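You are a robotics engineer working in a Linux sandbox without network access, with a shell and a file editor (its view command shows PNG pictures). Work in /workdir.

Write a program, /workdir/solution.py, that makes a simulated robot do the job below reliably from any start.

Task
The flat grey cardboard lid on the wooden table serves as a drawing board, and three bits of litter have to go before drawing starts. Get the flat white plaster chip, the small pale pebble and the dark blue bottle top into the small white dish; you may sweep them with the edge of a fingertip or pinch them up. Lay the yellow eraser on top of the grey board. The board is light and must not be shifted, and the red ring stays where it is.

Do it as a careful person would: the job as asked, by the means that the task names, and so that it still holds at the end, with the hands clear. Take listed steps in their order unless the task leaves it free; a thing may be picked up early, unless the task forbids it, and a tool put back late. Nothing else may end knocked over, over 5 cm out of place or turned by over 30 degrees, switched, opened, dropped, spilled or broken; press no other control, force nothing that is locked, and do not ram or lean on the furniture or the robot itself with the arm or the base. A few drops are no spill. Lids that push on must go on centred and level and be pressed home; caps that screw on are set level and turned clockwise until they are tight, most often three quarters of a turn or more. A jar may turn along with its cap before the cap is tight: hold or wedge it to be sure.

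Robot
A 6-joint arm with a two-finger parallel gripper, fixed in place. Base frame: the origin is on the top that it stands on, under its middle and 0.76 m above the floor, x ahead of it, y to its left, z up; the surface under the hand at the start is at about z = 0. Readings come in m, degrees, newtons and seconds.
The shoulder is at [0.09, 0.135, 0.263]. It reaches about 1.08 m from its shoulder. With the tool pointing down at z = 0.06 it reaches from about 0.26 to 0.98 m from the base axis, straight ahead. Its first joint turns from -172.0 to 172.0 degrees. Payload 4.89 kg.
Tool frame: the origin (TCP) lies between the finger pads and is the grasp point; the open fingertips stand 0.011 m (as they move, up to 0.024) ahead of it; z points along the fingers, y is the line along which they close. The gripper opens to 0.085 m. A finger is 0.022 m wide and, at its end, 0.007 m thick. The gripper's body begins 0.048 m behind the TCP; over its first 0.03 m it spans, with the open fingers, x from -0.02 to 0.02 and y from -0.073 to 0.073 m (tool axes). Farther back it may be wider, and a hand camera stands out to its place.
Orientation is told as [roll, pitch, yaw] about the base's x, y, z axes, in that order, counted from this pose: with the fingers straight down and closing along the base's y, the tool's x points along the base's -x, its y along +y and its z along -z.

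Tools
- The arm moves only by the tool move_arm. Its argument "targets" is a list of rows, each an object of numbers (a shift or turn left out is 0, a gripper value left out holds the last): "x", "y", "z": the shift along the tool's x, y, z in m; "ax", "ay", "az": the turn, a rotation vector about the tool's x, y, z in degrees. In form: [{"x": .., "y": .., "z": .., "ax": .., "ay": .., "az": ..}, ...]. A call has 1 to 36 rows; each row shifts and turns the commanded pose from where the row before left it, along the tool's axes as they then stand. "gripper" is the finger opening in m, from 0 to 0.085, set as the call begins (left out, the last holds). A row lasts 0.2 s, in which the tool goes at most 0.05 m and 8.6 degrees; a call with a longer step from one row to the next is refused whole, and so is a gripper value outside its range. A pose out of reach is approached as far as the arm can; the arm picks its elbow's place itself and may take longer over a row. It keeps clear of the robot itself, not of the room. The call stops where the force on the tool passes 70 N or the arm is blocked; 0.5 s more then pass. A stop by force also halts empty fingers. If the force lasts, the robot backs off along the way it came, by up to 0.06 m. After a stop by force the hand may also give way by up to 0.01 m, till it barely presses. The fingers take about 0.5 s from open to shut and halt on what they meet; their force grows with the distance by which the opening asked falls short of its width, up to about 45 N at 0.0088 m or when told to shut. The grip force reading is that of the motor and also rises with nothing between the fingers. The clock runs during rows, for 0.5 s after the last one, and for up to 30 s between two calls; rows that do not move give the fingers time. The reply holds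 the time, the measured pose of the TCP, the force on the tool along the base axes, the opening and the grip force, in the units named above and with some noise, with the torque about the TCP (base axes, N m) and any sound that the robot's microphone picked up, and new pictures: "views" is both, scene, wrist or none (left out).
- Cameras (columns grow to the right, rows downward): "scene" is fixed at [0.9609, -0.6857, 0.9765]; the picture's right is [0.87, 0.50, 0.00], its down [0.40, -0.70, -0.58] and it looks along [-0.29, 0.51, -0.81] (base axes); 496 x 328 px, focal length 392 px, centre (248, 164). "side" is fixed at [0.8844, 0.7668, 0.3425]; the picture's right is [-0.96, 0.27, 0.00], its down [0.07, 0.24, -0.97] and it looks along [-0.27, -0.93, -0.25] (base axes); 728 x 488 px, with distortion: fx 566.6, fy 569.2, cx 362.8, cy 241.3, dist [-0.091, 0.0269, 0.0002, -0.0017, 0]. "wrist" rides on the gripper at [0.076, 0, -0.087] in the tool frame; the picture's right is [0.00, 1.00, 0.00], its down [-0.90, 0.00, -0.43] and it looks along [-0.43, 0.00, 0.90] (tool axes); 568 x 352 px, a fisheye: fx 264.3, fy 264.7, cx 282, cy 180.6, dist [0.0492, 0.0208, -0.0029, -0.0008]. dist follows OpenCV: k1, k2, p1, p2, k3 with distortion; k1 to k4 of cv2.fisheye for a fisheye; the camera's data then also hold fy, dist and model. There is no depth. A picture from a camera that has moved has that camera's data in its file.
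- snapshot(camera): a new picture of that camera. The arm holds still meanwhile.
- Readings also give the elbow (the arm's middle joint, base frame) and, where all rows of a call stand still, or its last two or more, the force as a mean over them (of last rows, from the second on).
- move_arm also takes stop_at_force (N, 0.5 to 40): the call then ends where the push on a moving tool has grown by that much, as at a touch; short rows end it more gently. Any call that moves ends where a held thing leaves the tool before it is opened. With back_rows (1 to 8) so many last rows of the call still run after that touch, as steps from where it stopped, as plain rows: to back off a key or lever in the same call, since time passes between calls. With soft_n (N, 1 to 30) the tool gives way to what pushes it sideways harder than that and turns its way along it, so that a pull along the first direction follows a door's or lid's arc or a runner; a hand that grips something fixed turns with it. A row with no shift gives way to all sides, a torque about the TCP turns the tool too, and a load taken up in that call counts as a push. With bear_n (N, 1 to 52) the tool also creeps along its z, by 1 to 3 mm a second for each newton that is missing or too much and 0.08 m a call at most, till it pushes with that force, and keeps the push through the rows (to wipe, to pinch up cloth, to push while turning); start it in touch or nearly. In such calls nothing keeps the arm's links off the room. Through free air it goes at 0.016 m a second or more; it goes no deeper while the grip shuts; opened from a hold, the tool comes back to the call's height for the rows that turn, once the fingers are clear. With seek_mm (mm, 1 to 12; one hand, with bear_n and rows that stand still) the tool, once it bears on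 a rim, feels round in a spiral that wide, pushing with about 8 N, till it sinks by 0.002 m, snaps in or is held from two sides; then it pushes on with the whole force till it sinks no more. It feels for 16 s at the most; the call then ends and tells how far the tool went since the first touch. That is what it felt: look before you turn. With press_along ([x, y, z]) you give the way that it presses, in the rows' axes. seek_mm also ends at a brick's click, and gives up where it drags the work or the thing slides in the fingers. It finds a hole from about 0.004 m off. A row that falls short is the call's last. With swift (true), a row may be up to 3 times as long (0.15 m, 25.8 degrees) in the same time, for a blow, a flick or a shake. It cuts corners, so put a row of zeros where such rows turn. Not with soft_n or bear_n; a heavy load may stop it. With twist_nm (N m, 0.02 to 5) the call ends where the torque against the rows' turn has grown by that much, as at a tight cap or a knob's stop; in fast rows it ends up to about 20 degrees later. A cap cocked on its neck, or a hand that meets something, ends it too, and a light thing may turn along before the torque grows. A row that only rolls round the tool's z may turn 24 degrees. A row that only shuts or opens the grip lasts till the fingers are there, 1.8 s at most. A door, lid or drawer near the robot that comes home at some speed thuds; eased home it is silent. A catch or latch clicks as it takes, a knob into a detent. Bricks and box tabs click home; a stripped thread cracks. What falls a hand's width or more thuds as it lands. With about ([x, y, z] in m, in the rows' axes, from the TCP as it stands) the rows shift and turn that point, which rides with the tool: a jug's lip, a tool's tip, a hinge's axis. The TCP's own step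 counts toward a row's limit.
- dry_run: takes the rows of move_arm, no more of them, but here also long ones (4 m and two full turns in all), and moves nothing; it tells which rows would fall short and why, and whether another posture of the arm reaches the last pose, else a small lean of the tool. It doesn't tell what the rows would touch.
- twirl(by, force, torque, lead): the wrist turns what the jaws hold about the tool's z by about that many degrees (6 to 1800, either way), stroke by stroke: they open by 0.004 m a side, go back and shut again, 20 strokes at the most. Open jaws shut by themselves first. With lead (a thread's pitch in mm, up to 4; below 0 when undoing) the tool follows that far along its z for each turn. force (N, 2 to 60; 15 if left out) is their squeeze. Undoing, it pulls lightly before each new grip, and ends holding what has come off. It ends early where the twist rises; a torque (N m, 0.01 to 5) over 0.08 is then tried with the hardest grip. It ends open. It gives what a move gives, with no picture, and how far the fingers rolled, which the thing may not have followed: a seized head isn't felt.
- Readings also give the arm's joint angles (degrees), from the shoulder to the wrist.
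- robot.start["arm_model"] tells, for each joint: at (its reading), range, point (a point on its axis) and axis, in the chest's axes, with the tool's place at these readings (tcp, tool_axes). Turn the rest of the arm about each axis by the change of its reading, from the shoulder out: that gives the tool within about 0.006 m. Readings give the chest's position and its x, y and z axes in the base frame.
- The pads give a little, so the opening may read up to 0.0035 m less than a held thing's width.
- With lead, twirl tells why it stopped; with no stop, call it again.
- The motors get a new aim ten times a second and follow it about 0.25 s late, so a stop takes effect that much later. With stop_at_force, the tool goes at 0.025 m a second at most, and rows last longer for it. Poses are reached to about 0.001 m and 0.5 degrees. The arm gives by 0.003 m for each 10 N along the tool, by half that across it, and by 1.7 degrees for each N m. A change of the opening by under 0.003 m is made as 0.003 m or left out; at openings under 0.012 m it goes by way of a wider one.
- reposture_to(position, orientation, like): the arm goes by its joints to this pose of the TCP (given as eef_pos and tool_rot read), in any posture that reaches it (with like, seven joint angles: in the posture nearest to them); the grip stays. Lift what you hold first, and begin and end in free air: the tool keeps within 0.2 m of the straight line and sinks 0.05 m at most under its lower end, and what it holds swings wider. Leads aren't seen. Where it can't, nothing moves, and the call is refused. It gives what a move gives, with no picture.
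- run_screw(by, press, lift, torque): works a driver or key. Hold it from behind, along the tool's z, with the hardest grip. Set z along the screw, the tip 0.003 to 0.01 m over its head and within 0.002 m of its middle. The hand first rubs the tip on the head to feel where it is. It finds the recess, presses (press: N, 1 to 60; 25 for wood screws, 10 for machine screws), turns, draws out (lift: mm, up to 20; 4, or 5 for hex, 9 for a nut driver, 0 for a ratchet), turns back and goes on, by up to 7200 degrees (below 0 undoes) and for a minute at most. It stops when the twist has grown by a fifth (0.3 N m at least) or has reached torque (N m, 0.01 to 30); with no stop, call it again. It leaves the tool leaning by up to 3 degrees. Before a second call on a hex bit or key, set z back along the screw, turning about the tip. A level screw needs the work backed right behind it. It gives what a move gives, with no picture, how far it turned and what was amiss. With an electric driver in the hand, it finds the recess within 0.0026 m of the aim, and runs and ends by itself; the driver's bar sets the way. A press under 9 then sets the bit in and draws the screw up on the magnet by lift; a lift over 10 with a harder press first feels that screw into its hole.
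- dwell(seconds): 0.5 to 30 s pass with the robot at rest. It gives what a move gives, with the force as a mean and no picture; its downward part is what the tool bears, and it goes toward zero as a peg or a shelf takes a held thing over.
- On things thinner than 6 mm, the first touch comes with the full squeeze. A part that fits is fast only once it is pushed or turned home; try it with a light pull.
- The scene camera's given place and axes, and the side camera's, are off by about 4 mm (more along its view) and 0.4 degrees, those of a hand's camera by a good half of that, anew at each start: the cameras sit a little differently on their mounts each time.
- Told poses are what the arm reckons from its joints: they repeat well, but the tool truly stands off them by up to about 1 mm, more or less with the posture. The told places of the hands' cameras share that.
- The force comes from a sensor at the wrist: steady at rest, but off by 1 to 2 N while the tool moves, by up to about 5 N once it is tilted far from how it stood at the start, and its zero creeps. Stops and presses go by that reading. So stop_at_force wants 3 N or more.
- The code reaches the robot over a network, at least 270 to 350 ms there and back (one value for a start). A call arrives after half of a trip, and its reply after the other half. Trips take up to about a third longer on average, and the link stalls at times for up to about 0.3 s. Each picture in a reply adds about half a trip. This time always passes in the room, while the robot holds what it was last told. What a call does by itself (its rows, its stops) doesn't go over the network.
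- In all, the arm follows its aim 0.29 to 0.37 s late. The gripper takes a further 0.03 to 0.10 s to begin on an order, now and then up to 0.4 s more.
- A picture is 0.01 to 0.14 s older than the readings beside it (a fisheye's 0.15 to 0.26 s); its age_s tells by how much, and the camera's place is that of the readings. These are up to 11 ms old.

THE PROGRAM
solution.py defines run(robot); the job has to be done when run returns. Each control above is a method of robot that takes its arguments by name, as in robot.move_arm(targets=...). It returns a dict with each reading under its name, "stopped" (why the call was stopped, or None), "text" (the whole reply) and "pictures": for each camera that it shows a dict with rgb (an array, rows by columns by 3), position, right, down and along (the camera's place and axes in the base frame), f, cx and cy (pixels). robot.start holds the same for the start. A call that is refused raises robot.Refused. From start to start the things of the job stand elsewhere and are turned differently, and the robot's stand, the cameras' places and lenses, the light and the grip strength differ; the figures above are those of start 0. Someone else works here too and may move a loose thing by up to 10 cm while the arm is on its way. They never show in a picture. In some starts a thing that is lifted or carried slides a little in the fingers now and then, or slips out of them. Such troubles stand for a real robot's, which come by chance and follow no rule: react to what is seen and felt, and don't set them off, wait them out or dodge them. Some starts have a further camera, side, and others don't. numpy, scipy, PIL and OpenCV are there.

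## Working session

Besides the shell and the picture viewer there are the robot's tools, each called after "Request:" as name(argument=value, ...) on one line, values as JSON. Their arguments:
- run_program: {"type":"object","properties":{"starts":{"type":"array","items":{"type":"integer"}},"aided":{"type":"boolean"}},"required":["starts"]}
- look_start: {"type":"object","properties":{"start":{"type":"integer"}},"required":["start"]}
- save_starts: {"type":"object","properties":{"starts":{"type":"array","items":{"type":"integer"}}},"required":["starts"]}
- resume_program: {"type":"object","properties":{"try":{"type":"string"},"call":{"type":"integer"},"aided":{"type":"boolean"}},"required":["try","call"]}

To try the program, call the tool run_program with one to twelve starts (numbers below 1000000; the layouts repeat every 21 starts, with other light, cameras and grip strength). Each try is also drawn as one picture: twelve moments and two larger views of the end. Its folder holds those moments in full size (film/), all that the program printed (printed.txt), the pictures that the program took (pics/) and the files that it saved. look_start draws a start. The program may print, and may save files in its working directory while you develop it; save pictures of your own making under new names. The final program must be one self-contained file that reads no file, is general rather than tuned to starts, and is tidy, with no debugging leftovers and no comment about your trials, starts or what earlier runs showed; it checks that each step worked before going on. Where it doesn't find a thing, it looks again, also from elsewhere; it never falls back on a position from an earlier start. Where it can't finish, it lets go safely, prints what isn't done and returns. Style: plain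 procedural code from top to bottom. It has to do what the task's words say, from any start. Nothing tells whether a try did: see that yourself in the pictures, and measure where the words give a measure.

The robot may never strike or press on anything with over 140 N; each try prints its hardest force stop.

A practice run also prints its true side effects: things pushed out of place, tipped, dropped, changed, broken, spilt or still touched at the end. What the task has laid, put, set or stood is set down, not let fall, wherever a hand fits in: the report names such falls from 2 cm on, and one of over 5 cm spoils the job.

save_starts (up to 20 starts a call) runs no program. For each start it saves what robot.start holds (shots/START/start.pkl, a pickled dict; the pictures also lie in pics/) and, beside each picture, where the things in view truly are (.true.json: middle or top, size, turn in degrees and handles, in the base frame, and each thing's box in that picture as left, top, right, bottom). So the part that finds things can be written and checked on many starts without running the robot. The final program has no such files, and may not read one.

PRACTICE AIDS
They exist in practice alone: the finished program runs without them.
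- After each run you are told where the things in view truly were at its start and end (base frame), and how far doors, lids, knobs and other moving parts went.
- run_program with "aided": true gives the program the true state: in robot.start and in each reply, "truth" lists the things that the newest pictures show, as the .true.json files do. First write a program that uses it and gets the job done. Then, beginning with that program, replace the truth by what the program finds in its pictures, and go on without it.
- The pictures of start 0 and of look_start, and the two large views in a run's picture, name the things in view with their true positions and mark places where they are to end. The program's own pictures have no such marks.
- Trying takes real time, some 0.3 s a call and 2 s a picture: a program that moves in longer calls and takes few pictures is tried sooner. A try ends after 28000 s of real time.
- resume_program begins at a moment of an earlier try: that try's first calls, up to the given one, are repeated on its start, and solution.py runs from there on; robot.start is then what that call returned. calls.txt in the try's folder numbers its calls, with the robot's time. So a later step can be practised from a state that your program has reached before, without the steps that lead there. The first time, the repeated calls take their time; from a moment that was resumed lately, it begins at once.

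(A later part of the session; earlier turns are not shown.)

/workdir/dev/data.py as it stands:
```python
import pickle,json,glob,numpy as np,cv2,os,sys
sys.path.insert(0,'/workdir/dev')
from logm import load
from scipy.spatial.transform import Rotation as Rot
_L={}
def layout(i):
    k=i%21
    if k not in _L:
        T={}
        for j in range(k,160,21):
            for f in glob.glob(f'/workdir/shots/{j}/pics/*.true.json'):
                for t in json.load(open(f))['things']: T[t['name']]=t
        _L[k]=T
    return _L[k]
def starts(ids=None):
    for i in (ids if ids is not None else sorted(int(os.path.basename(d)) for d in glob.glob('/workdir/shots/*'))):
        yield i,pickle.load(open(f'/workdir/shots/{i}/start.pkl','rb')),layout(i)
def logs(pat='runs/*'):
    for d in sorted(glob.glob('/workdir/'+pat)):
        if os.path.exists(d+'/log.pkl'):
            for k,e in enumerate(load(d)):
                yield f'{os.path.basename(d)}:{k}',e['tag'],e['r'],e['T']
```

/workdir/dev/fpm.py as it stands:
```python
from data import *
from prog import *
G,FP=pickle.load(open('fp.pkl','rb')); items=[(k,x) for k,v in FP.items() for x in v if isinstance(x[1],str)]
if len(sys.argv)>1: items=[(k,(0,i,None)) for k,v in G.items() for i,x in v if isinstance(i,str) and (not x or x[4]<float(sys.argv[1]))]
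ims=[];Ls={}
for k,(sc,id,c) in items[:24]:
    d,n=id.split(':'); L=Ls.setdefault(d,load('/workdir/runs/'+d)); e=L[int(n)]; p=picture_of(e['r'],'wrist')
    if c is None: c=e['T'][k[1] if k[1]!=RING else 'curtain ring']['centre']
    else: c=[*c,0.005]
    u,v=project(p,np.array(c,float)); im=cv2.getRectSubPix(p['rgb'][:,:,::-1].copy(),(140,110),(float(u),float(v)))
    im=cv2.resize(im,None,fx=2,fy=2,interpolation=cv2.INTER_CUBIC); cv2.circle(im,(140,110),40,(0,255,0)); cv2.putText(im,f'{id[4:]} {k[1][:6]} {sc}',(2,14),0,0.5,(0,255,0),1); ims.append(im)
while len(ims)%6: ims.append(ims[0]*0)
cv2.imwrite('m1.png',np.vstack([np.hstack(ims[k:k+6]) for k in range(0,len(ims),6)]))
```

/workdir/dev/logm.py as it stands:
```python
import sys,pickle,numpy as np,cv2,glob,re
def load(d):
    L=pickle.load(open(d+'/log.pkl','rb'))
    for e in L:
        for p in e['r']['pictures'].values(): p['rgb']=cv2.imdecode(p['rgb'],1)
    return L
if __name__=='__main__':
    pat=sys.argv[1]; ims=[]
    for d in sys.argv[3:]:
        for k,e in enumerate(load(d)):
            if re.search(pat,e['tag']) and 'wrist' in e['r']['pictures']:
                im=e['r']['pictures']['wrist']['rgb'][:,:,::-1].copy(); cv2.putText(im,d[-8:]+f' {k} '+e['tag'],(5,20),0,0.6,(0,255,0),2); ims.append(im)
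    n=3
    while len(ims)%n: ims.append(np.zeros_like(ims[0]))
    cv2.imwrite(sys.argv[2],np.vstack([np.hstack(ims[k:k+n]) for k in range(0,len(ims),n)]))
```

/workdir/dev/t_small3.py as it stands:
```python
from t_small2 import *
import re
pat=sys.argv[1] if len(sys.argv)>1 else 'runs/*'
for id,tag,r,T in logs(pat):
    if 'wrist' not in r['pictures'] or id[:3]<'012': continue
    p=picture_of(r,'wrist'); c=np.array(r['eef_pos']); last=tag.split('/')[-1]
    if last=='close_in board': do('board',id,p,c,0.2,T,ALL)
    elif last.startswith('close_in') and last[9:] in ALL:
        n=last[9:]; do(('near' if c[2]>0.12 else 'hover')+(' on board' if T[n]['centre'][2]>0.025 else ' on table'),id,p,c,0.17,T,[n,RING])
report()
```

Request:
run_program(starts=[21,22,23,24,25,26,27,28,29,30], aided=true)

```text
start 21: the program ran to its end; ended at 322 s after 155 calls; force stops 0; side effects: none; picture: runs/013_start21/film.png
truly, at the start (base frame, m): plaster chip middle [0.834, 0.068, 0.031], turned 76.0 degrees; trinket dish middle [0.388, -0.142, 0.012], turned -163.0 degrees; pebble middle [0.93, 0.032, 0.032], turned 76.0 degrees; bottle top middle [0.856, -0.052, 0.034], turned 76.0 degrees; eraser middle [0.662, -0.502, 0.005], turned 34.0 degrees; shoe box lid middle [0.866, -0.013, 0.014], turned 76.0 degrees; curtain ring middle [0.488, -0.29, 0.005], turned 180.0 degrees
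truly, at the end (base frame, m): plaster chip middle [0.382, -0.154, 0.011], turned 65.0 degrees; trinket dish middle [0.388, -0.142, 0.012], turned -163.0 degrees; pebble middle [0.402, -0.136, 0.012], turned -61.0 degrees; bottle top middle [0.379, -0.126, 0.014], turned 16.0 degrees; eraser middle [0.866, -0.015, 0.033], turned 89.0 degrees; shoe box lid middle [0.866, -0.013, 0.014], turned 76.0 degrees
The plaster chip slipped out of the fingers.
The pebble slipped out of the fingers.
The bottle top slipped out of the fingers.
The eraser slipped out of the fingers.
Done: the litter is in the dish and the eraser lies on the board.
t 321.4 calls 155 cpu 12

start 22: the program ran to its end; ended at 305 s after 155 calls; force stops 0; side effects: none; picture: runs/013_start22/film.png
truly, at the start (base frame, m): plaster chip middle [0.508, -0.268, 0.031], turned 33.0 degrees; trinket dish middle [0.909, -0.258, 0.012], turned -115.0 degrees; pebble middle [0.553, -0.36, 0.032], turned 33.0 degrees; bottle top middle [0.442, -0.371, 0.034], turned 33.0 degrees; eraser middle [0.509, 0.117, 0.005], turned 127.0 degrees; shoe box lid middle [0.476, -0.349, 0.014], turned 33.0 degrees
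truly, at the end (base frame, m): plaster chip middle [0.904, -0.271, 0.011], turned -107.0 degrees; trinket dish middle [0.909, -0.258, 0.012], turned -115.0 degrees; pebble middle [0.924, -0.25, 0.012], turned 136.0 degrees; bottle top middle [0.898, -0.244, 0.014], turned 21.0 degrees; eraser middle [0.475, -0.346, 0.033], turned 50.0 degrees; shoe box lid middle [0.476, -0.349, 0.014], turned 33.0 degrees
The plaster chip slipped out of the fingers.
The pebble slipped out of the fingers.
The bottle top slipped out of the fingers.
The eraser slipped out of the fingers.
Done: the litter is in the dish and the eraser lies on the board.
t 305.2 calls 155 cpu 12

start 23: the program ran to its end; ended at 485 s after 239 calls; force stops 0; side effects: none; picture: runs/013_start23/film.png
truly, at the start (base frame, m): plaster chip middle [0.477, -0.516, 0.031], turned 56.0 degrees; trinket dish middle [0.487, -0.229, 0.012], turned 100.0 degrees; pebble middle [0.555, -0.583, 0.032], turned 56.0 degrees; bottle top middle [0.457, -0.636, 0.034], turned 56.0 degrees; eraser middle [0.217, -0.812, 0.005], turned -39.0 degrees; shoe box lid middle [0.479, -0.603, 0.014], turned 56.0 degrees; curtain ring middle [0.26, -0.417, 0.005], turned 90.0 degrees
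truly, at the end (base frame, m): plaster chip middle [0.493, -0.37, 0.009], turned 44.0 degrees; trinket dish middle [0.486, -0.227, 0.012], turned 100.0 degrees; pebble middle [0.503, -0.224, 0.012], turned 126.0 degrees; bottle top middle [0.478, -0.208, 0.014], turned -166.0 degrees; eraser middle [0.477, -0.602, 0.033], turned 35.0 degrees; shoe box lid middle [0.479, -0.603, 0.014], turned 56.0 degrees; curtain ring middle [0.26, -0.417, 0.005], turned 90.0 degrees
The plaster chip slipped out of the fingers.
The pebble slipped out of the fingers.
The bottle top slipped out of the fingers.
The eraser slipped out of the fingers.
Not done: the plaster chip is not seen in the dish.
t 485.2 calls 239 cpu 31

start 24: the program ran to its end; ended at 542 s after 265 calls; force stops 0; side effects: none; picture: runs/013_start24/film.png
truly, at the start (base frame, m): plaster chip middle [0.545, -0.426, 0.031], turned 23.0 degrees; trinket dish middle [0.64, -0.696, 0.012], turned -33.0 degrees; pebble middle [0.575, -0.524, 0.032], turned 23.0 degrees; bottle top middle [0.464, -0.516, 0.034], turned 23.0 degrees; eraser middle [0.64, -0.049, 0.005], turned 134.0 degrees; shoe box lid middle [0.501, -0.5, 0.014], turned 23.0 degrees
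truly, at the end (base frame, m): plaster chip middle [0.628, -0.704, 0.011], turned 38.0 degrees; trinket dish middle [0.64, -0.696, 0.012], turned -33.0 degrees; pebble middle [0.632, -0.572, 0.004], turned 126.0 degrees; bottle top middle [0.644, -0.679, 0.014], turned -33.0 degrees; eraser middle [0.501, -0.5, 0.033], turned 41.0 degrees; shoe box lid middle [0.501, -0.501, 0.014], turned 23.0 degrees; curtain ring middle [0.713, -0.302, 0.005], turned -45.0 degrees
The plaster chip slipped out of the fingers.
The pebble slipped out of the fingers.
The bottle top slipped out of the fingers.
The eraser slipped out of the fingers.
Not done: the pebble is not seen in the dish.
t 542.3 calls 265 cpu 34

start 25: the program ran to its end; ended at 315 s after 155 calls; force stops 0; side effects: none; picture: runs/013_start25/film.png
truly, at the start (base frame, m): plaster chip middle [0.337, -0.234, 0.031], turned 92.0 degrees; trinket dish middle [0.759, -0.572, 0.012], turned -101.0 degrees; pebble middle [0.439, -0.243, 0.032], turned 92.0 degrees; bottle top middle [0.391, -0.343, 0.034], turned 92.0 degrees; eraser middle [0.748, -0.083, 0.005], turned 84.0 degrees; shoe box lid middle [0.39, -0.303, 0.014], turned 92.0 degrees
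truly, at the end (base frame, m): plaster chip middle [0.748, -0.584, 0.011], turned 50.0 degrees; trinket dish middle [0.758, -0.573, 0.012], turned -101.0 degrees; pebble middle [0.774, -0.574, 0.012], turned -80.0 degrees; bottle top middle [0.756, -0.556, 0.014], turned 63.0 degrees; eraser middle [0.387, -0.301, 0.033], turned 47.0 degrees; shoe box lid middle [0.39, -0.303, 0.014], turned 92.0 degrees; curtain ring middle [0.698, -0.288, 0.005], turned -45.0 degrees
The plaster chip slipped out of the fingers.
The pebble slipped out of the fingers.
The bottle top slipped out of the fingers.
The eraser slipped out of the fingers.
Done: the litter is in the dish and the eraser lies on the board.
t 314.8 calls 155 cpu 12

start 26: the program ran to its end; ended at 298 s after 155 calls; force stops 0; side effects: none; picture: runs/013_start26/film.png
truly, at the start (base frame, m): plaster chip middle [0.808, -0.047, 0.031], turned 74.0 degrees; trinket dish middle [0.54, 0.146, 0.012], turned 94.0 degrees; pebble middle [0.903, -0.086, 0.032], turned 74.0 degrees; bottle top middle [0.826, -0.167, 0.034], turned 74.0 degrees; eraser middle [0.513, -0.312, 0.005], turned 114.0 degrees; shoe box lid middle [0.837, -0.129, 0.014], turned 74.0 degrees; curtain ring middle [0.516, -0.149, 0.005], turned 135.0 degrees
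truly, at the end (base frame, m): plaster chip middle [0.542, 0.133, 0.011], turned 108.0 degrees; trinket dish middle [0.54, 0.146, 0.012], turned 94.0 degrees; pebble middle [0.549, 0.159, 0.012], turned -20.0 degrees; bottle top middle [0.523, 0.153, 0.014], turned 73.0 degrees; eraser middle [0.836, -0.128, 0.033], turned 81.0 degrees; shoe box lid middle [0.837, -0.129, 0.014], turned 74.0 degrees; curtain ring middle [0.516, -0.149, 0.005], turned 135.0 degrees
The plaster chip slipped out of the fingers.
The pebble slipped out of the fingers.
The bottle top slipped out of the fingers.
The eraser slipped out of the fingers.
Done: the litter is in the dish and the eraser lies on the board.
t 297.8 calls 155 cpu 12

start 27: the program ran to its end; ended at 514 s after 249 calls; force stops 0; side effects: none; picture: runs/013_start27/film.png
truly, at the start (base frame, m): plaster chip middle [0.436, -0.261, 0.031], turned -45.0 degrees; trinket dish middle [0.488, -0.404, 0.012], turned 136.0 degrees; pebble middle [0.356, -0.325, 0.032], turned -45.0 degrees; bottle top middle [0.322, -0.218, 0.034], turned -45.0 degrees; eraser middle [0.586, -0.025, 0.005], turned -95.0 degrees; shoe box lid middle [0.35, -0.247, 0.014], turned -45.0 degrees; curtain ring middle [0.607, -0.197, 0.005], turned -45.0 degrees
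truly, at the end (base frame, m): plaster chip middle [0.475, -0.41, 0.011], turned 134.0 degrees; trinket dish middle [0.488, -0.405, 0.012], turned 136.0 degrees; pebble middle [0.446, -0.36, 0.004], turned 153.0 degrees; bottle top middle [0.502, -0.393, 0.014], turned -127.0 degrees; eraser middle [0.35, -0.245, 0.033], turned 50.0 degrees; shoe box lid middle [0.35, -0.247, 0.014], turned -45.0 degrees; curtain ring middle [0.607, -0.197, 0.005], turned -45.0 degrees
The plaster chip slipped out of the fingers.
The pebble slipped out of the fingers.
The bottle top slipped out of the fingers.
The eraser slipped out of the fingers.
Not done: the pebble is not seen in the dish.
t 513.4 calls 249 cpu 32

start 28: the program ran to its end; ended at 556 s after 272 calls; force stops 0; side effects: none; picture: runs/013_start28/film.png
truly, at the start (base frame, m): plaster chip middle [0.562, -0.174, 0.031], turned -45.0 degrees; trinket dish middle [0.432, -0.415, 0.012], turned -77.0 degrees; pebble middle [0.482, -0.238, 0.032], turned -45.0 degrees; bottle top middle [0.448, -0.131, 0.034], turned -45.0 degrees; eraser middle [0.564, 0.036, 0.005], turned 159.0 degrees; shoe box lid middle [0.477, -0.16, 0.014], turned -45.0 degrees; curtain ring middle [0.717, -0.131, 0.005], turned -45.0 degrees
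truly, at the end (base frame, m): plaster chip middle [0.424, -0.433, 0.013], turned 61.0 degrees; trinket dish middle [0.432, -0.416, 0.012], turned -77.0 degrees; pebble middle [0.439, -0.421, 0.012], turned -80.0 degrees; bottle top middle [0.43, -0.4, 0.014], turned 162.0 degrees; eraser middle [0.478, -0.161, 0.033], turned 69.0 degrees; shoe box lid middle [0.477, -0.159, 0.014], turned -45.0 degrees; curtain ring middle [0.717, -0.131, 0.005], turned -45.0 degrees
The plaster chip slipped out of the fingers.
The pebble slipped out of the fingers.
The bottle top slipped out of the fingers.
The eraser slipped out of the fingers.
Done: the litter is in the dish and the eraser lies on the board.
t 556.2 calls 272 cpu 30

start 29: the program ran to its end; ended at 327 s after 165 calls; force stops 0; side effects: none; picture: runs/013_start29/film.png
truly, at the start (base frame, m): plaster chip middle [0.312, -0.39, 0.031], turned -173.0 degrees; trinket dish middle [0.606, -0.473, 0.012], turned 155.0 degrees; pebble middle [0.311, -0.287, 0.032], turned -173.0 degrees; bottle top middle [0.415, -0.327, 0.034], turned -173.0 degrees; eraser middle [0.598, -0.242, 0.005], turned 143.0 degrees; shoe box lid middle [0.376, -0.331, 0.014], turned -173.0 degrees; curtain ring middle [0.666, -0.256, 0.005], turned -45.0 degrees
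truly, at the end (base frame, m): plaster chip middle [0.589, -0.48, 0.011], turned -39.0 degrees; trinket dish middle [0.604, -0.476, 0.012], turned 154.0 degrees; pebble middle [0.618, -0.478, 0.012], turned -87.0 degrees; bottle top middle [0.602, -0.459, 0.017], turned 129.0 degrees; eraser middle [0.484, -0.286, 0.033], turned -176.0 degrees; shoe box lid middle [0.376, -0.331, 0.014], turned -173.0 degrees; curtain ring middle [0.666, -0.256, 0.005], turned -45.0 degrees
The plaster chip slipped out of the fingers.
The pebble slipped out of the fingers.
The bottle top slipped out of the fingers.
The eraser slipped out of the fingers.
Done: the litter is in the dish and the eraser lies on the board.
t 327.2 calls 165 cpu 14

start 30: the program ran to its end; ended at 317 s after 156 calls; force stops 0; side effects: none; picture: runs/013_start30/film.png
truly, at the start (base frame, m): plaster chip middle [0.544, -0.448, 0.031], turned -36.0 degrees; trinket dish middle [0.792, -0.448, 0.012], turned 168.0 degrees; pebble middle [0.475, -0.524, 0.032], turned -36.0 degrees; bottle top middle [0.425, -0.425, 0.034], turned -36.0 degrees; eraser middle [0.712, -0.182, 0.005], turned 56.0 degrees; shoe box lid middle [0.457, -0.448, 0.014], turned -36.0 degrees; curtain ring middle [0.65, -0.083, 0.005], turned 0.0 degrees
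truly, at the end (base frame, m): plaster chip middle [0.783, -0.459, 0.011], turned 56.0 degrees; trinket dish middle [0.792, -0.448, 0.012], turned 168.0 degrees; pebble middle [0.81, -0.445, 0.012], turned 126.0 degrees; bottle top middle [0.786, -0.43, 0.014], turned -57.0 degrees; eraser middle [0.458, -0.446, 0.033], turned 41.0 degrees; shoe box lid middle [0.457, -0.448, 0.014], turned -36.0 degrees
The plaster chip slipped out of the fingers.
The pebble slipped out of the fingers.
The bottle top slipped out of the fingers.
The eraser slipped out of the fingers.
Done: the litter is in the dish and the eraser lies on the board.
t 316.9 calls 156 cpu 12
```

```bash
cd /workdir; for s in 23 24 27; do echo == $s; grep -v ' \. ' runs/013_start$s/dbg.txt | awk '/INJECTED DROP (plaster chip|pebble)/{c++} {print}' | cut -c1-200 | grep -A22 "INJECTED DROP $( [ $s = 23 ] && echo plaster || echo pebble)"; done
```

```text
== 23
  43.7 #22        INJECTED DROP plaster chip
  46.3 #25        sightings -> [<dish [ 0.489 -0.23 ] a0 g0.0 110x110 s0.882 err [ 1.9 -1.3] -10deg>]
  46.3 #25      close_in -> <dish [ 0.489 -0.23 ] a0 g0.0 110x110 s0.882 err [ 1.9 -1.3] -10deg>
  46.3 #25    close_in  <plaster chip [ 0.507 -0.312] a-30 g0.0 39x19 s0.000 err [14.1 58.4] 12deg>
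  48.5 #27      sightings -> [<plaster chip [ 0.672 -0.169] a89 g0.0 48x10 s0.349 err [179.5 200.5] -49deg>]
  52.2 #29      sightings -> []
  52.2 #29    look_into_dish  [plaster chip]
  52.2 #29      close_in  <dish [ 0.489 -0.23 ] a0 g0.0 110x110 s0.882 err [ 1.9 -1.3] -10deg>
  55.5 #31        sightings -> [<dish [ 0.489 -0.23 ] a0 g0.0 110x110 s0.900 err [ 1.9 -1.3] -10deg>]
  55.5 #31      close_in -> <dish [ 0.489 -0.23 ] a0 g0.0 110x110 s0.900 err [ 1.9 -1.3] -10deg>
  55.5 #31      dish_contents -> []
  60.0 #33      sightings -> [<dish [ 0.489 -0.23 ] a0 g0.0 110x110 s0.889 err [ 1.9 -1.3] -10deg>]
  60.0 #33      dish_contents -> []
  66.9 #35      sightings -> [<dish [ 0.489 -0.23 ] a0 g0.0 110x110 s0.907 err [ 1.9 -1.3] -10deg>]
  66.9 #35      dish_contents -> []
  66.9 #35    look_into_dish -> set()
  66.9 #35    look_over_board 
  66.9 #35      close_in  <board [ 0.483 -0.605] a56 g0.0 275x220 s0.711 err [ 3.5 -2.1] -0deg>
  71.2 #37        sightings -> [<board [ 0.48  -0.605] a56 g0.0 275x220 s0.710 err [ 0.5 -2.1] -0deg>]
  71.2 #37      close_in -> <board [ 0.48  -0.605] a56 g0.0 275x220 s0.710 err [ 0.5 -2.1] -0deg>
  71.2 #37    look_over_board -> [<pebble [ 0.557 -0.584] a153 g0.028 25x14 s0.790 err [ 2.2 -1.1] 7deg> <bottle top [ 0.458 -0.638] a97 g0.028 31x28 s0.996 err [ 1.4 -2.1] -49deg>]
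  71.2 #37    close_in  <plaster chip [ 0.507 -0.312] a-30 g0.0 39x19 s0.000 err [14.1 58.4] 12deg>
  75.1 #39      sightings -> [<plaster chip [ 0.673 -0.169] a90 g0.0 48x10 s0.352 err [179.5 200.8] -48deg>]
== 24
 111.0 #57        INJECTED DROP pebble
 113.4 #60        sightings -> [<dish [ 0.638 -0.697] a0 g0.0 110x110 s0.924 err [-1.9 -0.8] -57deg>]
 113.4 #60      close_in -> <dish [ 0.638 -0.697] a0 g0.0 110x110 s0.924 err [-1.9 -0.8] -57deg>
 113.4 #60    close_in  <pebble [ 0.629 -0.654] a-50 g0.0 30x16 s0.000 err [ -2.6 -81.8] -86deg>
 115.7 #62      sightings -> [<pebble [ 0.63  -0.575] a46 g0.0 27x12 s0.839 err [-1.5 -2.8] 10deg>]
 119.7 #64      sightings -> [<pebble [ 0.63  -0.574] a-141 g0.0 30x14 s0.960 err [-2.3 -2.5] 3deg>]
 119.7 #64    close_in -> <pebble [ 0.63  -0.574] a-141 g0.0 30x14 s0.960 err [-2.3 -2.5] 3deg>
 119.7 #64    pick_up  <pebble [ 0.63  -0.574] a-141 g0.0 30x14 s0.960 err [-2.3 -2.5] 3deg>
 119.7 #64      plan_grasp -> [[ 0.6335 -0.5791] -51.0292 0.038 0.03]
 126.1 #66      feel_down -> True
 126.1 #66      fingertip_height -> 0.0274
 127.6 #67    pick_up -> False
 127.6 #67    look_over_board 
 127.6 #67      close_in  <board [ 0.498 -0.501] a24 g0.0 275x220 s0.722 err [-2.9 -0.8] 1deg>
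 131.0 #70        sightings -> [<board [ 0.498 -0.501] a24 g0.0 275x220 s0.738 err [-2.9 -0.8] 1deg>]
 131.0 #70      close_in -> <board [ 0.498 -0.501] a24 g0.0 275x220 s0.738 err [-2.9 -0.8] 1deg>
 131.0 #70    look_over_board -> [<bottle top [ 0.462 -0.517] a-142 g0.028 31x30 s0.997 err [-2.1 -0.6] -75deg>]
 131.0 #70    close_in  <pebble [ 0.63  -0.574] a-141 g0.0 30x14 s0.960 err [-2.3 -2.5] 3deg>
 135.3 #72      sightings -> [<pebble [ 0.63  -0.574] a-138 g0.0 29x14 s0.960 err [-1.5 -2.1] 6deg>]
 137.3 #74      sightings -> [<pebble [ 0.63  -0.575] a-141 g0.0 31x14 s0.964 err [-2.3 -2.5] 3deg>]
 137.3 #74    close_in -> <pebble [ 0.63  -0.575] a-141 g0.0 31x14 s0.964 err [-2.3 -2.5] 3deg>
 137.3 #74    pick_up  <pebble [ 0.63  -0.575] a-141 g0.0 31x14 s0.964 err [-2.3 -2.5] 3deg>
 137.3 #74      plan_grasp -> [[ 0.6335 -0.5792] -51.0079 0.038 0.03]
== 27
 149.2 #73        INJECTED DROP pebble
 152.3 #76        sightings -> [<dish [ 0.488 -0.407] a0 g0.0 110x110 s0.886 err [ 0.1 -1.7] -46deg>]
 152.3 #76      close_in -> <dish [ 0.488 -0.407] a0 g0.0 110x110 s0.886 err [ 0.1 -1.7] -46deg>
 152.3 #76    look_into_dish  [pebble]
 152.3 #76      close_in  <dish [ 0.488 -0.407] a0 g0.0 110x110 s0.886 err [ 0.1 -1.7] -46deg>
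 154.1 #78        sightings -> [<dish [ 0.488 -0.407] a0 g0.0 110x110 s0.886 err [ 0.1 -1.7] -46deg>]
 154.1 #78      close_in -> <dish [ 0.488 -0.407] a0 g0.0 110x110 s0.886 err [ 0.1 -1.7] -46deg>
 154.1 #78      dish_contents -> [<plaster chip [ 0.473 -0.411] a45 g0.0 39x19 s0.050 err [-1.9 -0.7] 1deg>]
 158.6 #80      sightings -> [<dish [ 0.488 -0.406] a0 g0.0 110x110 s0.892 err [ 0.1 -0.7] -46deg>]
 158.6 #80      dish_contents -> [<plaster chip [ 0.474 -0.41 ] a45 g0.0 39x19 s0.051 err [-0.9  0.3] 1deg>]
 165.6 #82      sightings -> [<dish [ 0.487 -0.406] a0 g0.0 110x110 s0.894 err [-0.9 -0.7] -46deg>]
 165.6 #82      dish_contents -> [<plaster chip [ 0.474 -0.411] a45 g0.0 39x19 s0.053 err [-0.9 -0.7] 1deg>]
 165.6 #82    look_into_dish -> {'plaster chip'}
 165.6 #82    close_in  <pebble [ 0.461 -0.395] a-70 g0.0 30x16 s0.000 err [ 15.1 -35.5] 47deg>
 169.3 #84      sightings -> []
 169.3 #84    look_into_dish  [pebble]
 169.3 #84      close_in  <dish [ 0.488 -0.407] a0 g0.0 110x110 s0.886 err [ 0.1 -1.7] -46deg>
 171.8 #86        sightings -> [<dish [ 0.488 -0.407] a0 g0.0 110x110 s0.888 err [ 0.1 -1.7] -46deg>]
 171.8 #86      close_in -> <dish [ 0.488 -0.407] a0 g0.0 110x110 s0.888 err [ 0.1 -1.7] -46deg>
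 171.8 #86      dish_contents -> [<plaster chip [ 0.473 -0.411] a45 g0.0 39x19 s0.050 err [-1.9 -0.7] 1deg>]
 176.2 #88      sightings -> [<dish [ 0.488 -0.406] a0 g0.0 110x110 s0.892 err [ 0.1 -0.7] -46deg>]
 176.2 #88      dish_contents -> [<plaster chip [ 0.474 -0.41 ] a45 g0.0 39x19 s0.049 err [-0.9  0.3] 1deg>]
 183.2 #90      sightings -> [<dish [ 0.487 -0.407] a0 g0.0 110x110 s0.893 err [-0.9 -1.7] -46deg>]
```

```bash
cd /workdir && cat > dev/lm.py <<'E'
import sys,re; sys.path.insert(0,'/workdir/dev')
from logm import load
import numpy as np,cv2
ims=[]
for spec in sys.argv[1:]:
    d,ns=spec.split(':'); L=load('/workdir/runs/'+d)
    for n in map(int,ns.split(',')):
        e=min(L,key=lambda e:abs(e['n']-n))
        for c,p in e['r']['pictures'].items():
            im=cv2.resize(p['rgb'][:,:,::-1].copy(),(568,352)); cv2.putText(im,f"{d[4:]} #{e['n']} {e['tag'][-40:]}",(40,20),0,0.55,(0,255,0),2); ims.append(im)
while len(ims)%3: ims.append(ims[0]*0)
cv2.imwrite('/workdir/dev/m1.png',np.vstack([np.hstack(ims[k:k+3]) for k in range(0,len(ims),3)]))
E
grep -n "INJECTED" runs/013_start2[3478]/dbg.txt
```

```text
runs/013_start23/dbg.txt:46:  43.7 #22        INJECTED DROP plaster chip
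runs/013_start23/dbg.txt:135: 169.4 #83        INJECTED DROP pebble
runs/013_start23/dbg.txt:206: 238.4 #118        INJECTED DROP bottle top
runs/013_start23/dbg.txt:284: 308.9 #155        INJECTED DROP eraser
runs/013_start24/dbg.txt:46:  45.4 #22        INJECTED DROP plaster chip
runs/013_start24/dbg.txt:117: 111.0 #57        INJECTED DROP pebble
runs/013_start24/dbg.txt:267: 286.9 #146        INJECTED DROP bottle top
runs/013_start24/dbg.txt:343: 361.1 #183        INJECTED DROP eraser
runs/013_start27/dbg.txt:46:  45.4 #22        INJECTED DROP plaster chip
runs/013_start27/dbg.txt:151: 149.2 #73        INJECTED DROP pebble
runs/013_start27/dbg.txt:245: 273.4 #134        INJECTED DROP bottle top
runs/013_start27/dbg.txt:321: 345.4 #171        INJECTED DROP eraser
runs/013_start28/dbg.txt:46:  46.3 #22        INJECTED DROP plaster chip
runs/013_start28/dbg.txt:131: 161.6 #79        INJECTED DROP pebble
runs/013_start28/dbg.txt:255: 306.6 #152        INJECTED DROP bottle top
runs/013_start28/dbg.txt:332: 380.6 #189        INJECTED DROP eraser
```

```bash
cd /workdir && python3 dev/lm.py 013_start23:27,37,43 013_start24:62,64,70 013_start27:78,80,84 013_start28:84,86,90; grep -v ' \. ' runs/013_start28/dbg.txt | cut -c1-200 | grep -A30 "INJECTED DROP pebble"
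```

```text
 161.6 #79        INJECTED DROP pebble
 164.7 #82        sightings -> [<dish [ 0.431 -0.417] a0 g0.0 110x110 s0.896 err [-0.8 -2. ] -13deg>]
 164.7 #82      close_in -> <dish [ 0.431 -0.417] a0 g0.0 110x110 s0.896 err [-0.8 -2. ] -13deg>
 164.7 #82    close_in  <pebble [ 0.461 -0.372] a-75 g0.0 30x16 s0.000 err [ 27.2 -74.1] 52deg>
 167.1 #84      sightings -> [<pebble [ 0.485 -0.369] a-152 g0.0 37x19 s0.937 err [ 50.9 -70.7] -25deg> <pebble [ 0.433 -0.303] a60 g0.0 26x15 s0.902 err [-0.7 -4.8] 7deg>]
 171.9 #86      sightings -> [<pebble [ 0.434 -0.303] a62 g0.0 24x15 s0.542 err [ 0.4 -5.5] 9deg>]
 174.3 #88      sightings -> []
 174.3 #88    look_into_dish  [pebble]
 174.3 #88      close_in  <dish [ 0.431 -0.417] a0 g0.0 110x110 s0.896 err [-0.8 -2. ] -13deg>
 179.1 #90        sightings -> [<dish [ 0.431 -0.417] a0 g0.0 110x110 s0.896 err [-0.8 -2. ] -13deg>]
 179.1 #90      close_in -> <dish [ 0.431 -0.417] a0 g0.0 110x110 s0.896 err [-0.8 -2. ] -13deg>
 179.1 #90      dish_contents -> []
 183.6 #92      sightings -> [<dish [ 0.432 -0.417] a0 g0.0 110x110 s0.895 err [ 0.2 -2. ] -13deg>]
 183.6 #92      dish_contents -> []
 190.6 #94      sightings -> [<dish [ 0.431 -0.416] a0 g0.0 110x110 s0.896 err [-0.8 -1. ] -13deg>]
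 190.6 #94      dish_contents -> []
 190.6 #94    look_into_dish -> set()
 190.6 #94    look_over_board 
 190.6 #94      close_in  <board [ 0.478 -0.162] a135 g0.0 275x220 s0.761 err [ 0.8 -3. ] 0deg>
 197.7 #96        sightings -> [<board [ 0.478 -0.162] a135 g0.0 275x220 s0.768 err [ 0.8 -3. ] 0deg>]
 197.7 #96      close_in -> <board [ 0.478 -0.162] a135 g0.0 275x220 s0.768 err [ 0.8 -3. ] 0deg>
 197.7 #96    look_over_board -> [<bottle top [ 0.45  -0.132] a79 g0.028 34x31 s0.967 err [ 1.5 -1.5] 34deg>]
 197.7 #96    close_in  <pebble [ 0.461 -0.372] a-75 g0.0 30x16 s0.000 err [ 27.2 -74.1] 52deg>
 203.4 #98      sightings -> [<pebble [ 0.485 -0.369] a-152 g0.0 38x20 s0.913 err [ 51.1 -71. ] -25deg> <pebble [ 0.434 -0.303] a61 g0.0 27x15 s0.926 err [-0.2 -4.6] 8deg>]
 208.0 #100      sightings -> [<pebble [ 0.435 -0.303] a63 g0.0 24x15 s0.536 err [ 0.6 -5.4] 10deg>]
 210.8 #102      sightings -> [<pebble [ 0.485 -0.369] a-141 g0.0 34x21 s0.780 err [ 51.4 -71.3] -14deg>]
 213.1 #104      sightings -> [<pebble [ 0.434 -0.304] a63 g0.0 25x16 s0.763 err [ 0.5 -5.5] 10deg>]
 215.5 #106      sightings -> []
 215.5 #106    search  pebble
 220.2 #108      sightings -> [<pebble [ 0.486 -0.369] a-153 g0.0 37x20 s0.957 err [ 52.5 -70.7] -26deg> <pebble [ 0.433 -0.305] a71 g0.0 22x15 s0.594 err [-1.3 -6.9] 18deg>]
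 224.7 #110      sightings -> [<pebble [ 0.488 -0.368] a-155 g0.0 31x20 s0.938 err [ 54.3 -70.3] -28deg> <pebble [ 0.433 -0.304] a75 g0.0 22x15 s0.418 err [-1.4 -6.4] 22deg>]
```

View /workdir/dev/m1.png

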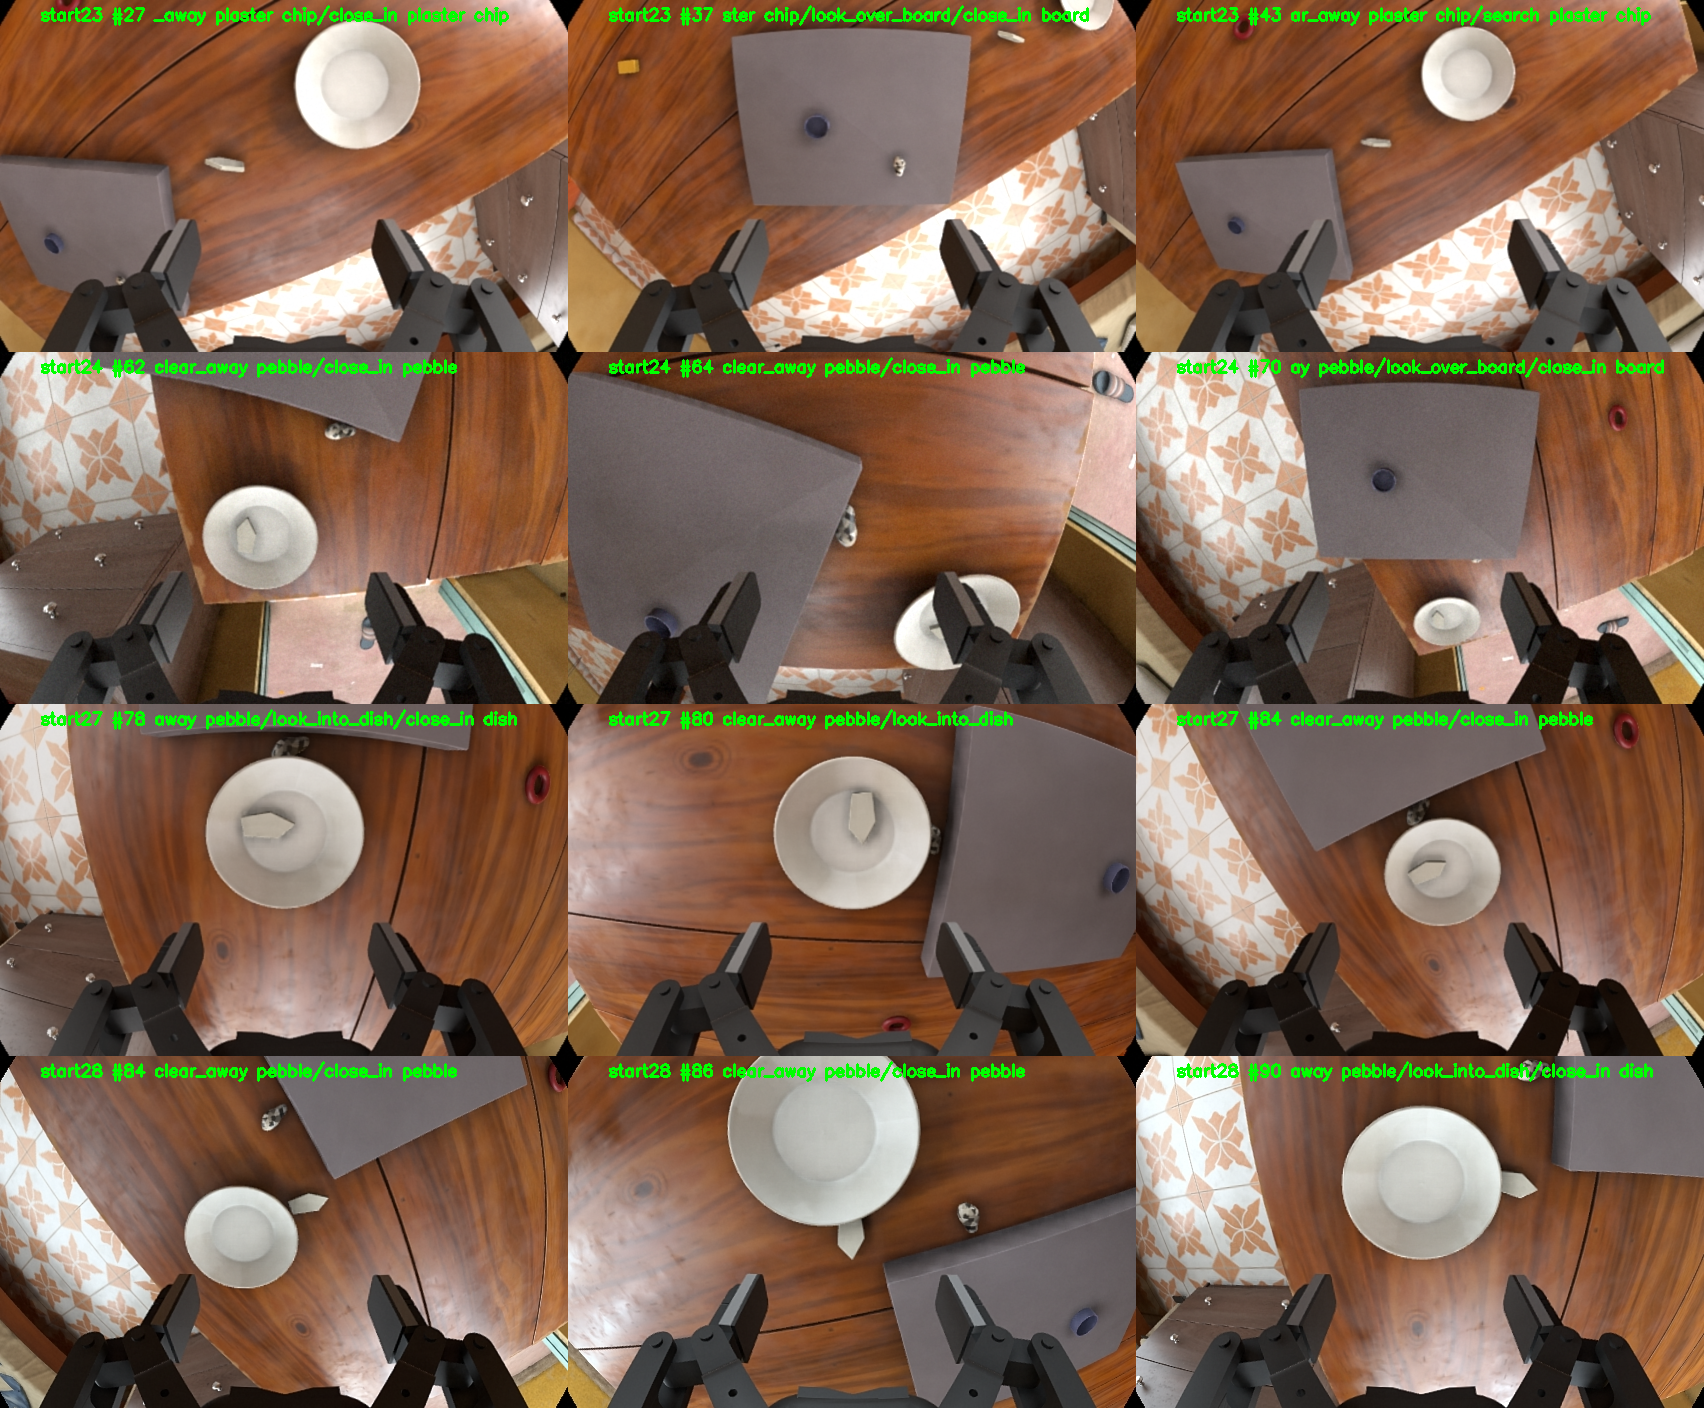

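```bash
cd /workdir && for s in 23 24 27 28; do echo == $s; grep -v ' \. ' runs/013_start$s/dbg.txt | grep -A400 ' search ' | grep -e ' search ' -e 'close_in  <p' | cut -c1-170 | head -14; done; cd dev; python3 t_small3.py 'runs/013*'
```

```text
== 23
  78.7 #41    search  plaster chip
 126.4 #64      close_in  <plaster chip [ 0.498 -0.373] a57 g0.0 42x19 s1.000 err [ 4.6 -3.5] -81deg>
 144.4 #71    close_in  <pebble [ 0.557 -0.584] a153 g0.028 25x14 s0.790 err [ 2.2 -1.1] 7deg>
 172.7 #86    close_in  <pebble [ 0.53  -0.365] a-27 g0.0 30x16 s0.000 err [-33.   17.5] -2deg>
 367.0 #184    close_in  <plaster chip [ 0.507 -0.312] a-30 g0.0 39x19 s0.000 err [14.1 58.4] 16deg>
 393.4 #196    close_in  <plaster chip [ 0.507 -0.312] a-30 g0.0 39x19 s0.000 err [14.1 58.4] 16deg>
 400.7 #200    search  plaster chip
 414.3 #206      close_in  <plaster chip [ 0.497 -0.373] a46 g0.0 40x13 s0.750 err [ 3.6 -2.9] -88deg>
== 24
 194.9 #102    search  pebble
 209.4 #109      close_in  <pebble [ 0.418 -0.639] a100 g0.028 41x14 s0.840 err [-213.7  -67. ] 64deg>
 240.6 #124      close_in  <pebble [ 0.521 -0.906] a92 g0.0 23x16 s0.444 err [-111.1 -334.1] 56deg>
 420.4 #212    close_in  <pebble [ 0.63  -0.574] a-141 g0.0 31x14 s0.964 err [-2.2 -2.3] 3deg>
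 444.4 #222    close_in  <pebble [ 0.63  -0.574] a-141 g0.0 31x14 s0.964 err [-2.2 -2.3] 3deg>
 448.8 #224    search  pebble
 463.4 #231      close_in  <pebble [ 0.418 -0.639] a100 g0.028 41x14 s0.821 err [-213.7  -67.1] 64deg>
 494.2 #246      close_in  <pebble [ 0.521 -0.905] a83 g0.0 24x18 s0.579 err [-111.1 -333.3] 47deg>
== 27
 190.5 #94    search  pebble
 408.1 #200    close_in  <pebble [ 0.461 -0.395] a-70 g0.0 30x16 s0.000 err [ 15.1 -35.5] 47deg>
 429.4 #210    close_in  <pebble [ 0.461 -0.395] a-70 g0.0 30x16 s0.000 err [ 15.1 -35.5] 47deg>
 433.8 #212    search  pebble
== 28
  77.1 #37    search  plaster chip
 113.4 #55      close_in  <plaster chip [ 0.49  -0.368] a-157 g0.0 29x21 s0.573 err [ 2.8 -1.1] -4deg>
 136.6 #67    close_in  <pebble [ 0.482 -0.238] a51 g0.028 27x15 s0.920 err [ 0.3 -0.2] 6deg>
 164.7 #82    close_in  <pebble [ 0.461 -0.372] a-75 g0.0 30x16 s0.000 err [ 27.2 -74.1] 52deg>
 197.7 #96    close_in  <pebble [ 0.461 -0.372] a-75 g0.0 30x16 s0.000 err [ 27.2 -74.1] 52deg>
 215.5 #106    search  pebble
 224.7 #110      close_in  <pebble [ 0.488 -0.368] a-155 g0.0 31x20 s0.938 err [ 54.3 -70.3] -28deg>
 237.4 #120      close_in  <pebble [ 0.433 -0.304] a75 g0.0 22x15 s0.418 err [-1.4 -6.4] 22deg>
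 245.5 #124    search -> <pebble [ 0.433 -0.302] a58 g0.0 25x14 s0.809 err [-1.4 -4. ] 5deg>
 444.1 #218    close_in  <plaster chip [ 0.484 -0.364] a-22 g0.0 39x19 s0.000 err [-3.1  2.6] -49deg>
 469.3 #228    close_in  <plaster chip [ 0.484 -0.364] a-22 g0.0 39x19 s0.000 err [-3.1  2.6] -49deg>
 473.5 #230    search  plaster chip
 505.1 #246      close_in  <plaster chip [ 0.487 -0.369] a-155 g0.0 34x20 s0.862 err [-0.1 -1.9] -2deg>
 511.5 #250    search -> <plaster chip [ 0.488 -0.368] a-158 g0.0 30x19 s0.643 err [ 1.4 -1.2] -5deg>
('board', 'bottle top') 21 miss 0 [] err [2.5 3.9 4. ] ang [37. 84. 85.] L [30. 32. 33.] W [27. 30. 32.] sc [0.96 0.97 0.99]
('board', 'eraser') 30 miss 1 ['013_start27:57'] err [2.9 4.7 5. ] ang [1. 2. 5.] L [32. 33. 37.] W [16. 17. 23.] sc [0.85 0.87 0.91]
('board', 'pebble') 16 miss 17 ['013_start24:18', '013_start24:21', '013_start24:24', '013_start24:29'] err [3.1 4.7 4.7] ang [ 8. 16. 17.] L [24. 26. 28.] W [11. 15. 16.] sc [0.68 0.72 0.9 ]
('board', 'plaster chip') 10 miss 1 ['013_start27:14'] err [3.3 5.2 5.6] ang [2. 3. 3.] L [37. 37. 39.] W [18. 19. 21.] sc [0.95 0.95 0.98]
('hover on board', 'bottle top') 11 miss 0 [] err [2.3 5.2 6.1] ang [43. 76. 77.] L [30. 34. 35.] W [28. 30. 31.] sc [0.83 0.86 0.91]
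('hover on board', 'pebble') 11 miss 0 [] err [2.3 2.9 3. ] ang [12. 17. 18.] L [23. 27. 31.] W [13. 15. 15.] sc [0.67 0.71 0.89]
('hover on board', 'plaster chip') 10 miss 0 [] err [2.9 4.2 4.3] ang [2. 3. 3.] L [37. 38. 40.] W [18. 19. 20.] sc [0.96 0.96 0.98]
('hover on table', 'bottle top') 9 miss 0 [] err [2.3 5.6 5.7] ang [41. 61. 62.] L [28. 31. 33.] W [27. 28. 29.] sc [0.81 0.83 0.99]
('hover on table', 'eraser') 18 miss 0 [] err [2.1 5.8 5.9] ang [0. 1. 1.] L [36. 39. 40.] W [19. 20. 20.] sc [0.78 0.94 0.99]
('hover on table', 'pebble') 13 miss 7 ['013_start28:36', '013_start28:37', '013_start28:43', '013_start28:44'] err [3.2 4.3 4.9] ang [ 7. 11. 12.] L [24. 27. 32.] W [14. 15. 16.] sc [0.57 0.59 0.93]
('hover on table', 'plaster chip') 12 miss 0 [] err [2.4 4.4 5. ] ang [1. 4. 5.] L [30. 39. 40.] W [18. 20. 21.] sc [0.63 0.64 0.97]
('hover on table', 'ring') 1 miss 0 [] err [0.7 0.7 0.7] ang [81. 81. 81.] L [37. 37. 37.] W [33. 33. 33.] sc [0.95 0.95 0.95]
('near on board', 'bottle top') 11 miss 0 [] err [2.8 4.7 4.9] ang [33. 71. 75.] L [30. 33. 34.] W [29. 30. 31.] sc [0.93 0.94 0.97]
('near on board', 'pebble') 11 miss 0 [] err [2.2 3.4 3.5] ang [11. 17. 18.] L [24. 27. 30.] W [14. 15. 15.] sc [0.77 0.8  0.91]
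('near on board', 'plaster chip') 10 miss 0 [] err [2.4 4.6 4.9] ang [2. 3. 3.] L [37. 38. 39.] W [19. 20. 20.] sc [0.97 0.97 0.99]
('near on table', 'bottle top') 9 miss 0 [] err [2.1 4.6 5.3] ang [37. 73. 81.] L [27. 28. 31.] W [25. 27. 28.] sc [0.8  0.81 0.99]
('near on table', 'eraser') 18 miss 0 [] err [2.  5.2 6.1] ang [1. 2. 3.] L [36. 38. 40.] W [20. 21. 22.] sc [0.93 0.95 1.  ]
('near on table', 'pebble') 17 miss 4 ['013_start27:25', '013_start27:30', '013_start27:65', '013_start27:70'] err [2.7 5.4 5.5] ang [ 6. 10. 16.] L [25. 29. 31.] W [12. 15. 16.] sc [0.55 0.78 0.95]
('near on table', 'plaster chip') 12 miss 11 ['013_start23:9', '013_start23:15', '013_start23:30', '013_start23:59'] err [2.2 4.2 4.3] ang [2. 2. 3.] L [32. 38. 40.] W [18. 20. 21.] sc [0.75 0.84 1.  ]
('near on table', 'ring') 2 miss 0 [] err [1.7 3.2 3.3] ang [88. 89. 89.] L [36. 37. 38.] W [33. 33. 33.] sc [0.95 0.95 0.95]
FP ('hover on board', 'pebble') 2 2 [(0.79, '013_start22:14', [0.41, -0.49]), (0.68, '013_start24:14', [0.42, -0.68])]
FP ('near on table', 'plaster chip') 4 0 [(0.4, '013_start29:32', [0.45, -0.63]), (0.24, '013_start23:59', [0.67, -0.17])]
FP ('near on table', 'pebble') 22 17 [(0.94, '013_start28:9', [0.49, -0.37]), (0.94, '013_start28:54', [0.49, -0.37])]
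FP ('hover on table', 'pebble') 10 4 [(0.94, '013_start24:53', [0.65, -0.63]), (0.84, '013_start24:10', [0.56, -0.74])]
FP ('hover on table', 'plaster chip') 1 1 [(0.71, '013_start23:45', [0.68, -0.25])]
FP ('board', 'pebble') 15 8 [(0.86, '013_start29:14', [0.5, -0.45]), (0.85, '013_start29:11', [0.5, -0.45])]
FP ('near on board', 'pebble') 4 2 [(0.98, '013_start28:32', [0.48, -0.37]), (0.59, '013_start26:6', [0.96, -0.01])]
FP ('board', 'eraser') 1 1 [(1.0, '013_start27:57', [0.47, -0.16])]
FP ('near on board', 'eraser') 1 1 [(1.0, '013_start27:58', [0.48, -0.16])]
FP ('hover on board', 'eraser') 1 1 [(1.0, '013_start27:59', [0.47, -0.16])]
FP ('near on board', 'plaster chip') 1 0 [(0.34, '013_start30:6', [0.54, -0.6])]
```

```bash
cd /workdir/dev && python3 - <<'E'
import pickle
G,FP=pickle.load(open('/workdir/dev/fp.pkl','rb')); seen=[]
for k in FP:
    out=[]
    for x in sorted(FP[k],key=lambda x:-x[0]):
        key=(x[1].split(':')[0],round(x[2][0]*25),round(x[2][1]*25))
        if key not in seen: seen.append(key); out.append(x)
    FP[k]=out
pickle.dump((G,FP),open('/workdir/dev/fp.pkl','wb'))
E
sed -i 's/else: c=\[\*c,0.005\]/else: c=[*c,0.033 if outside(shape(BOARD,e["T"]["shoe box lid"]["centre"],e["T"]["shoe box lid"]["yaw"]),np.array(c))<0.008 else 0.005]/' fpm.py; python3 fpm.py
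```

```text
(no output)
```

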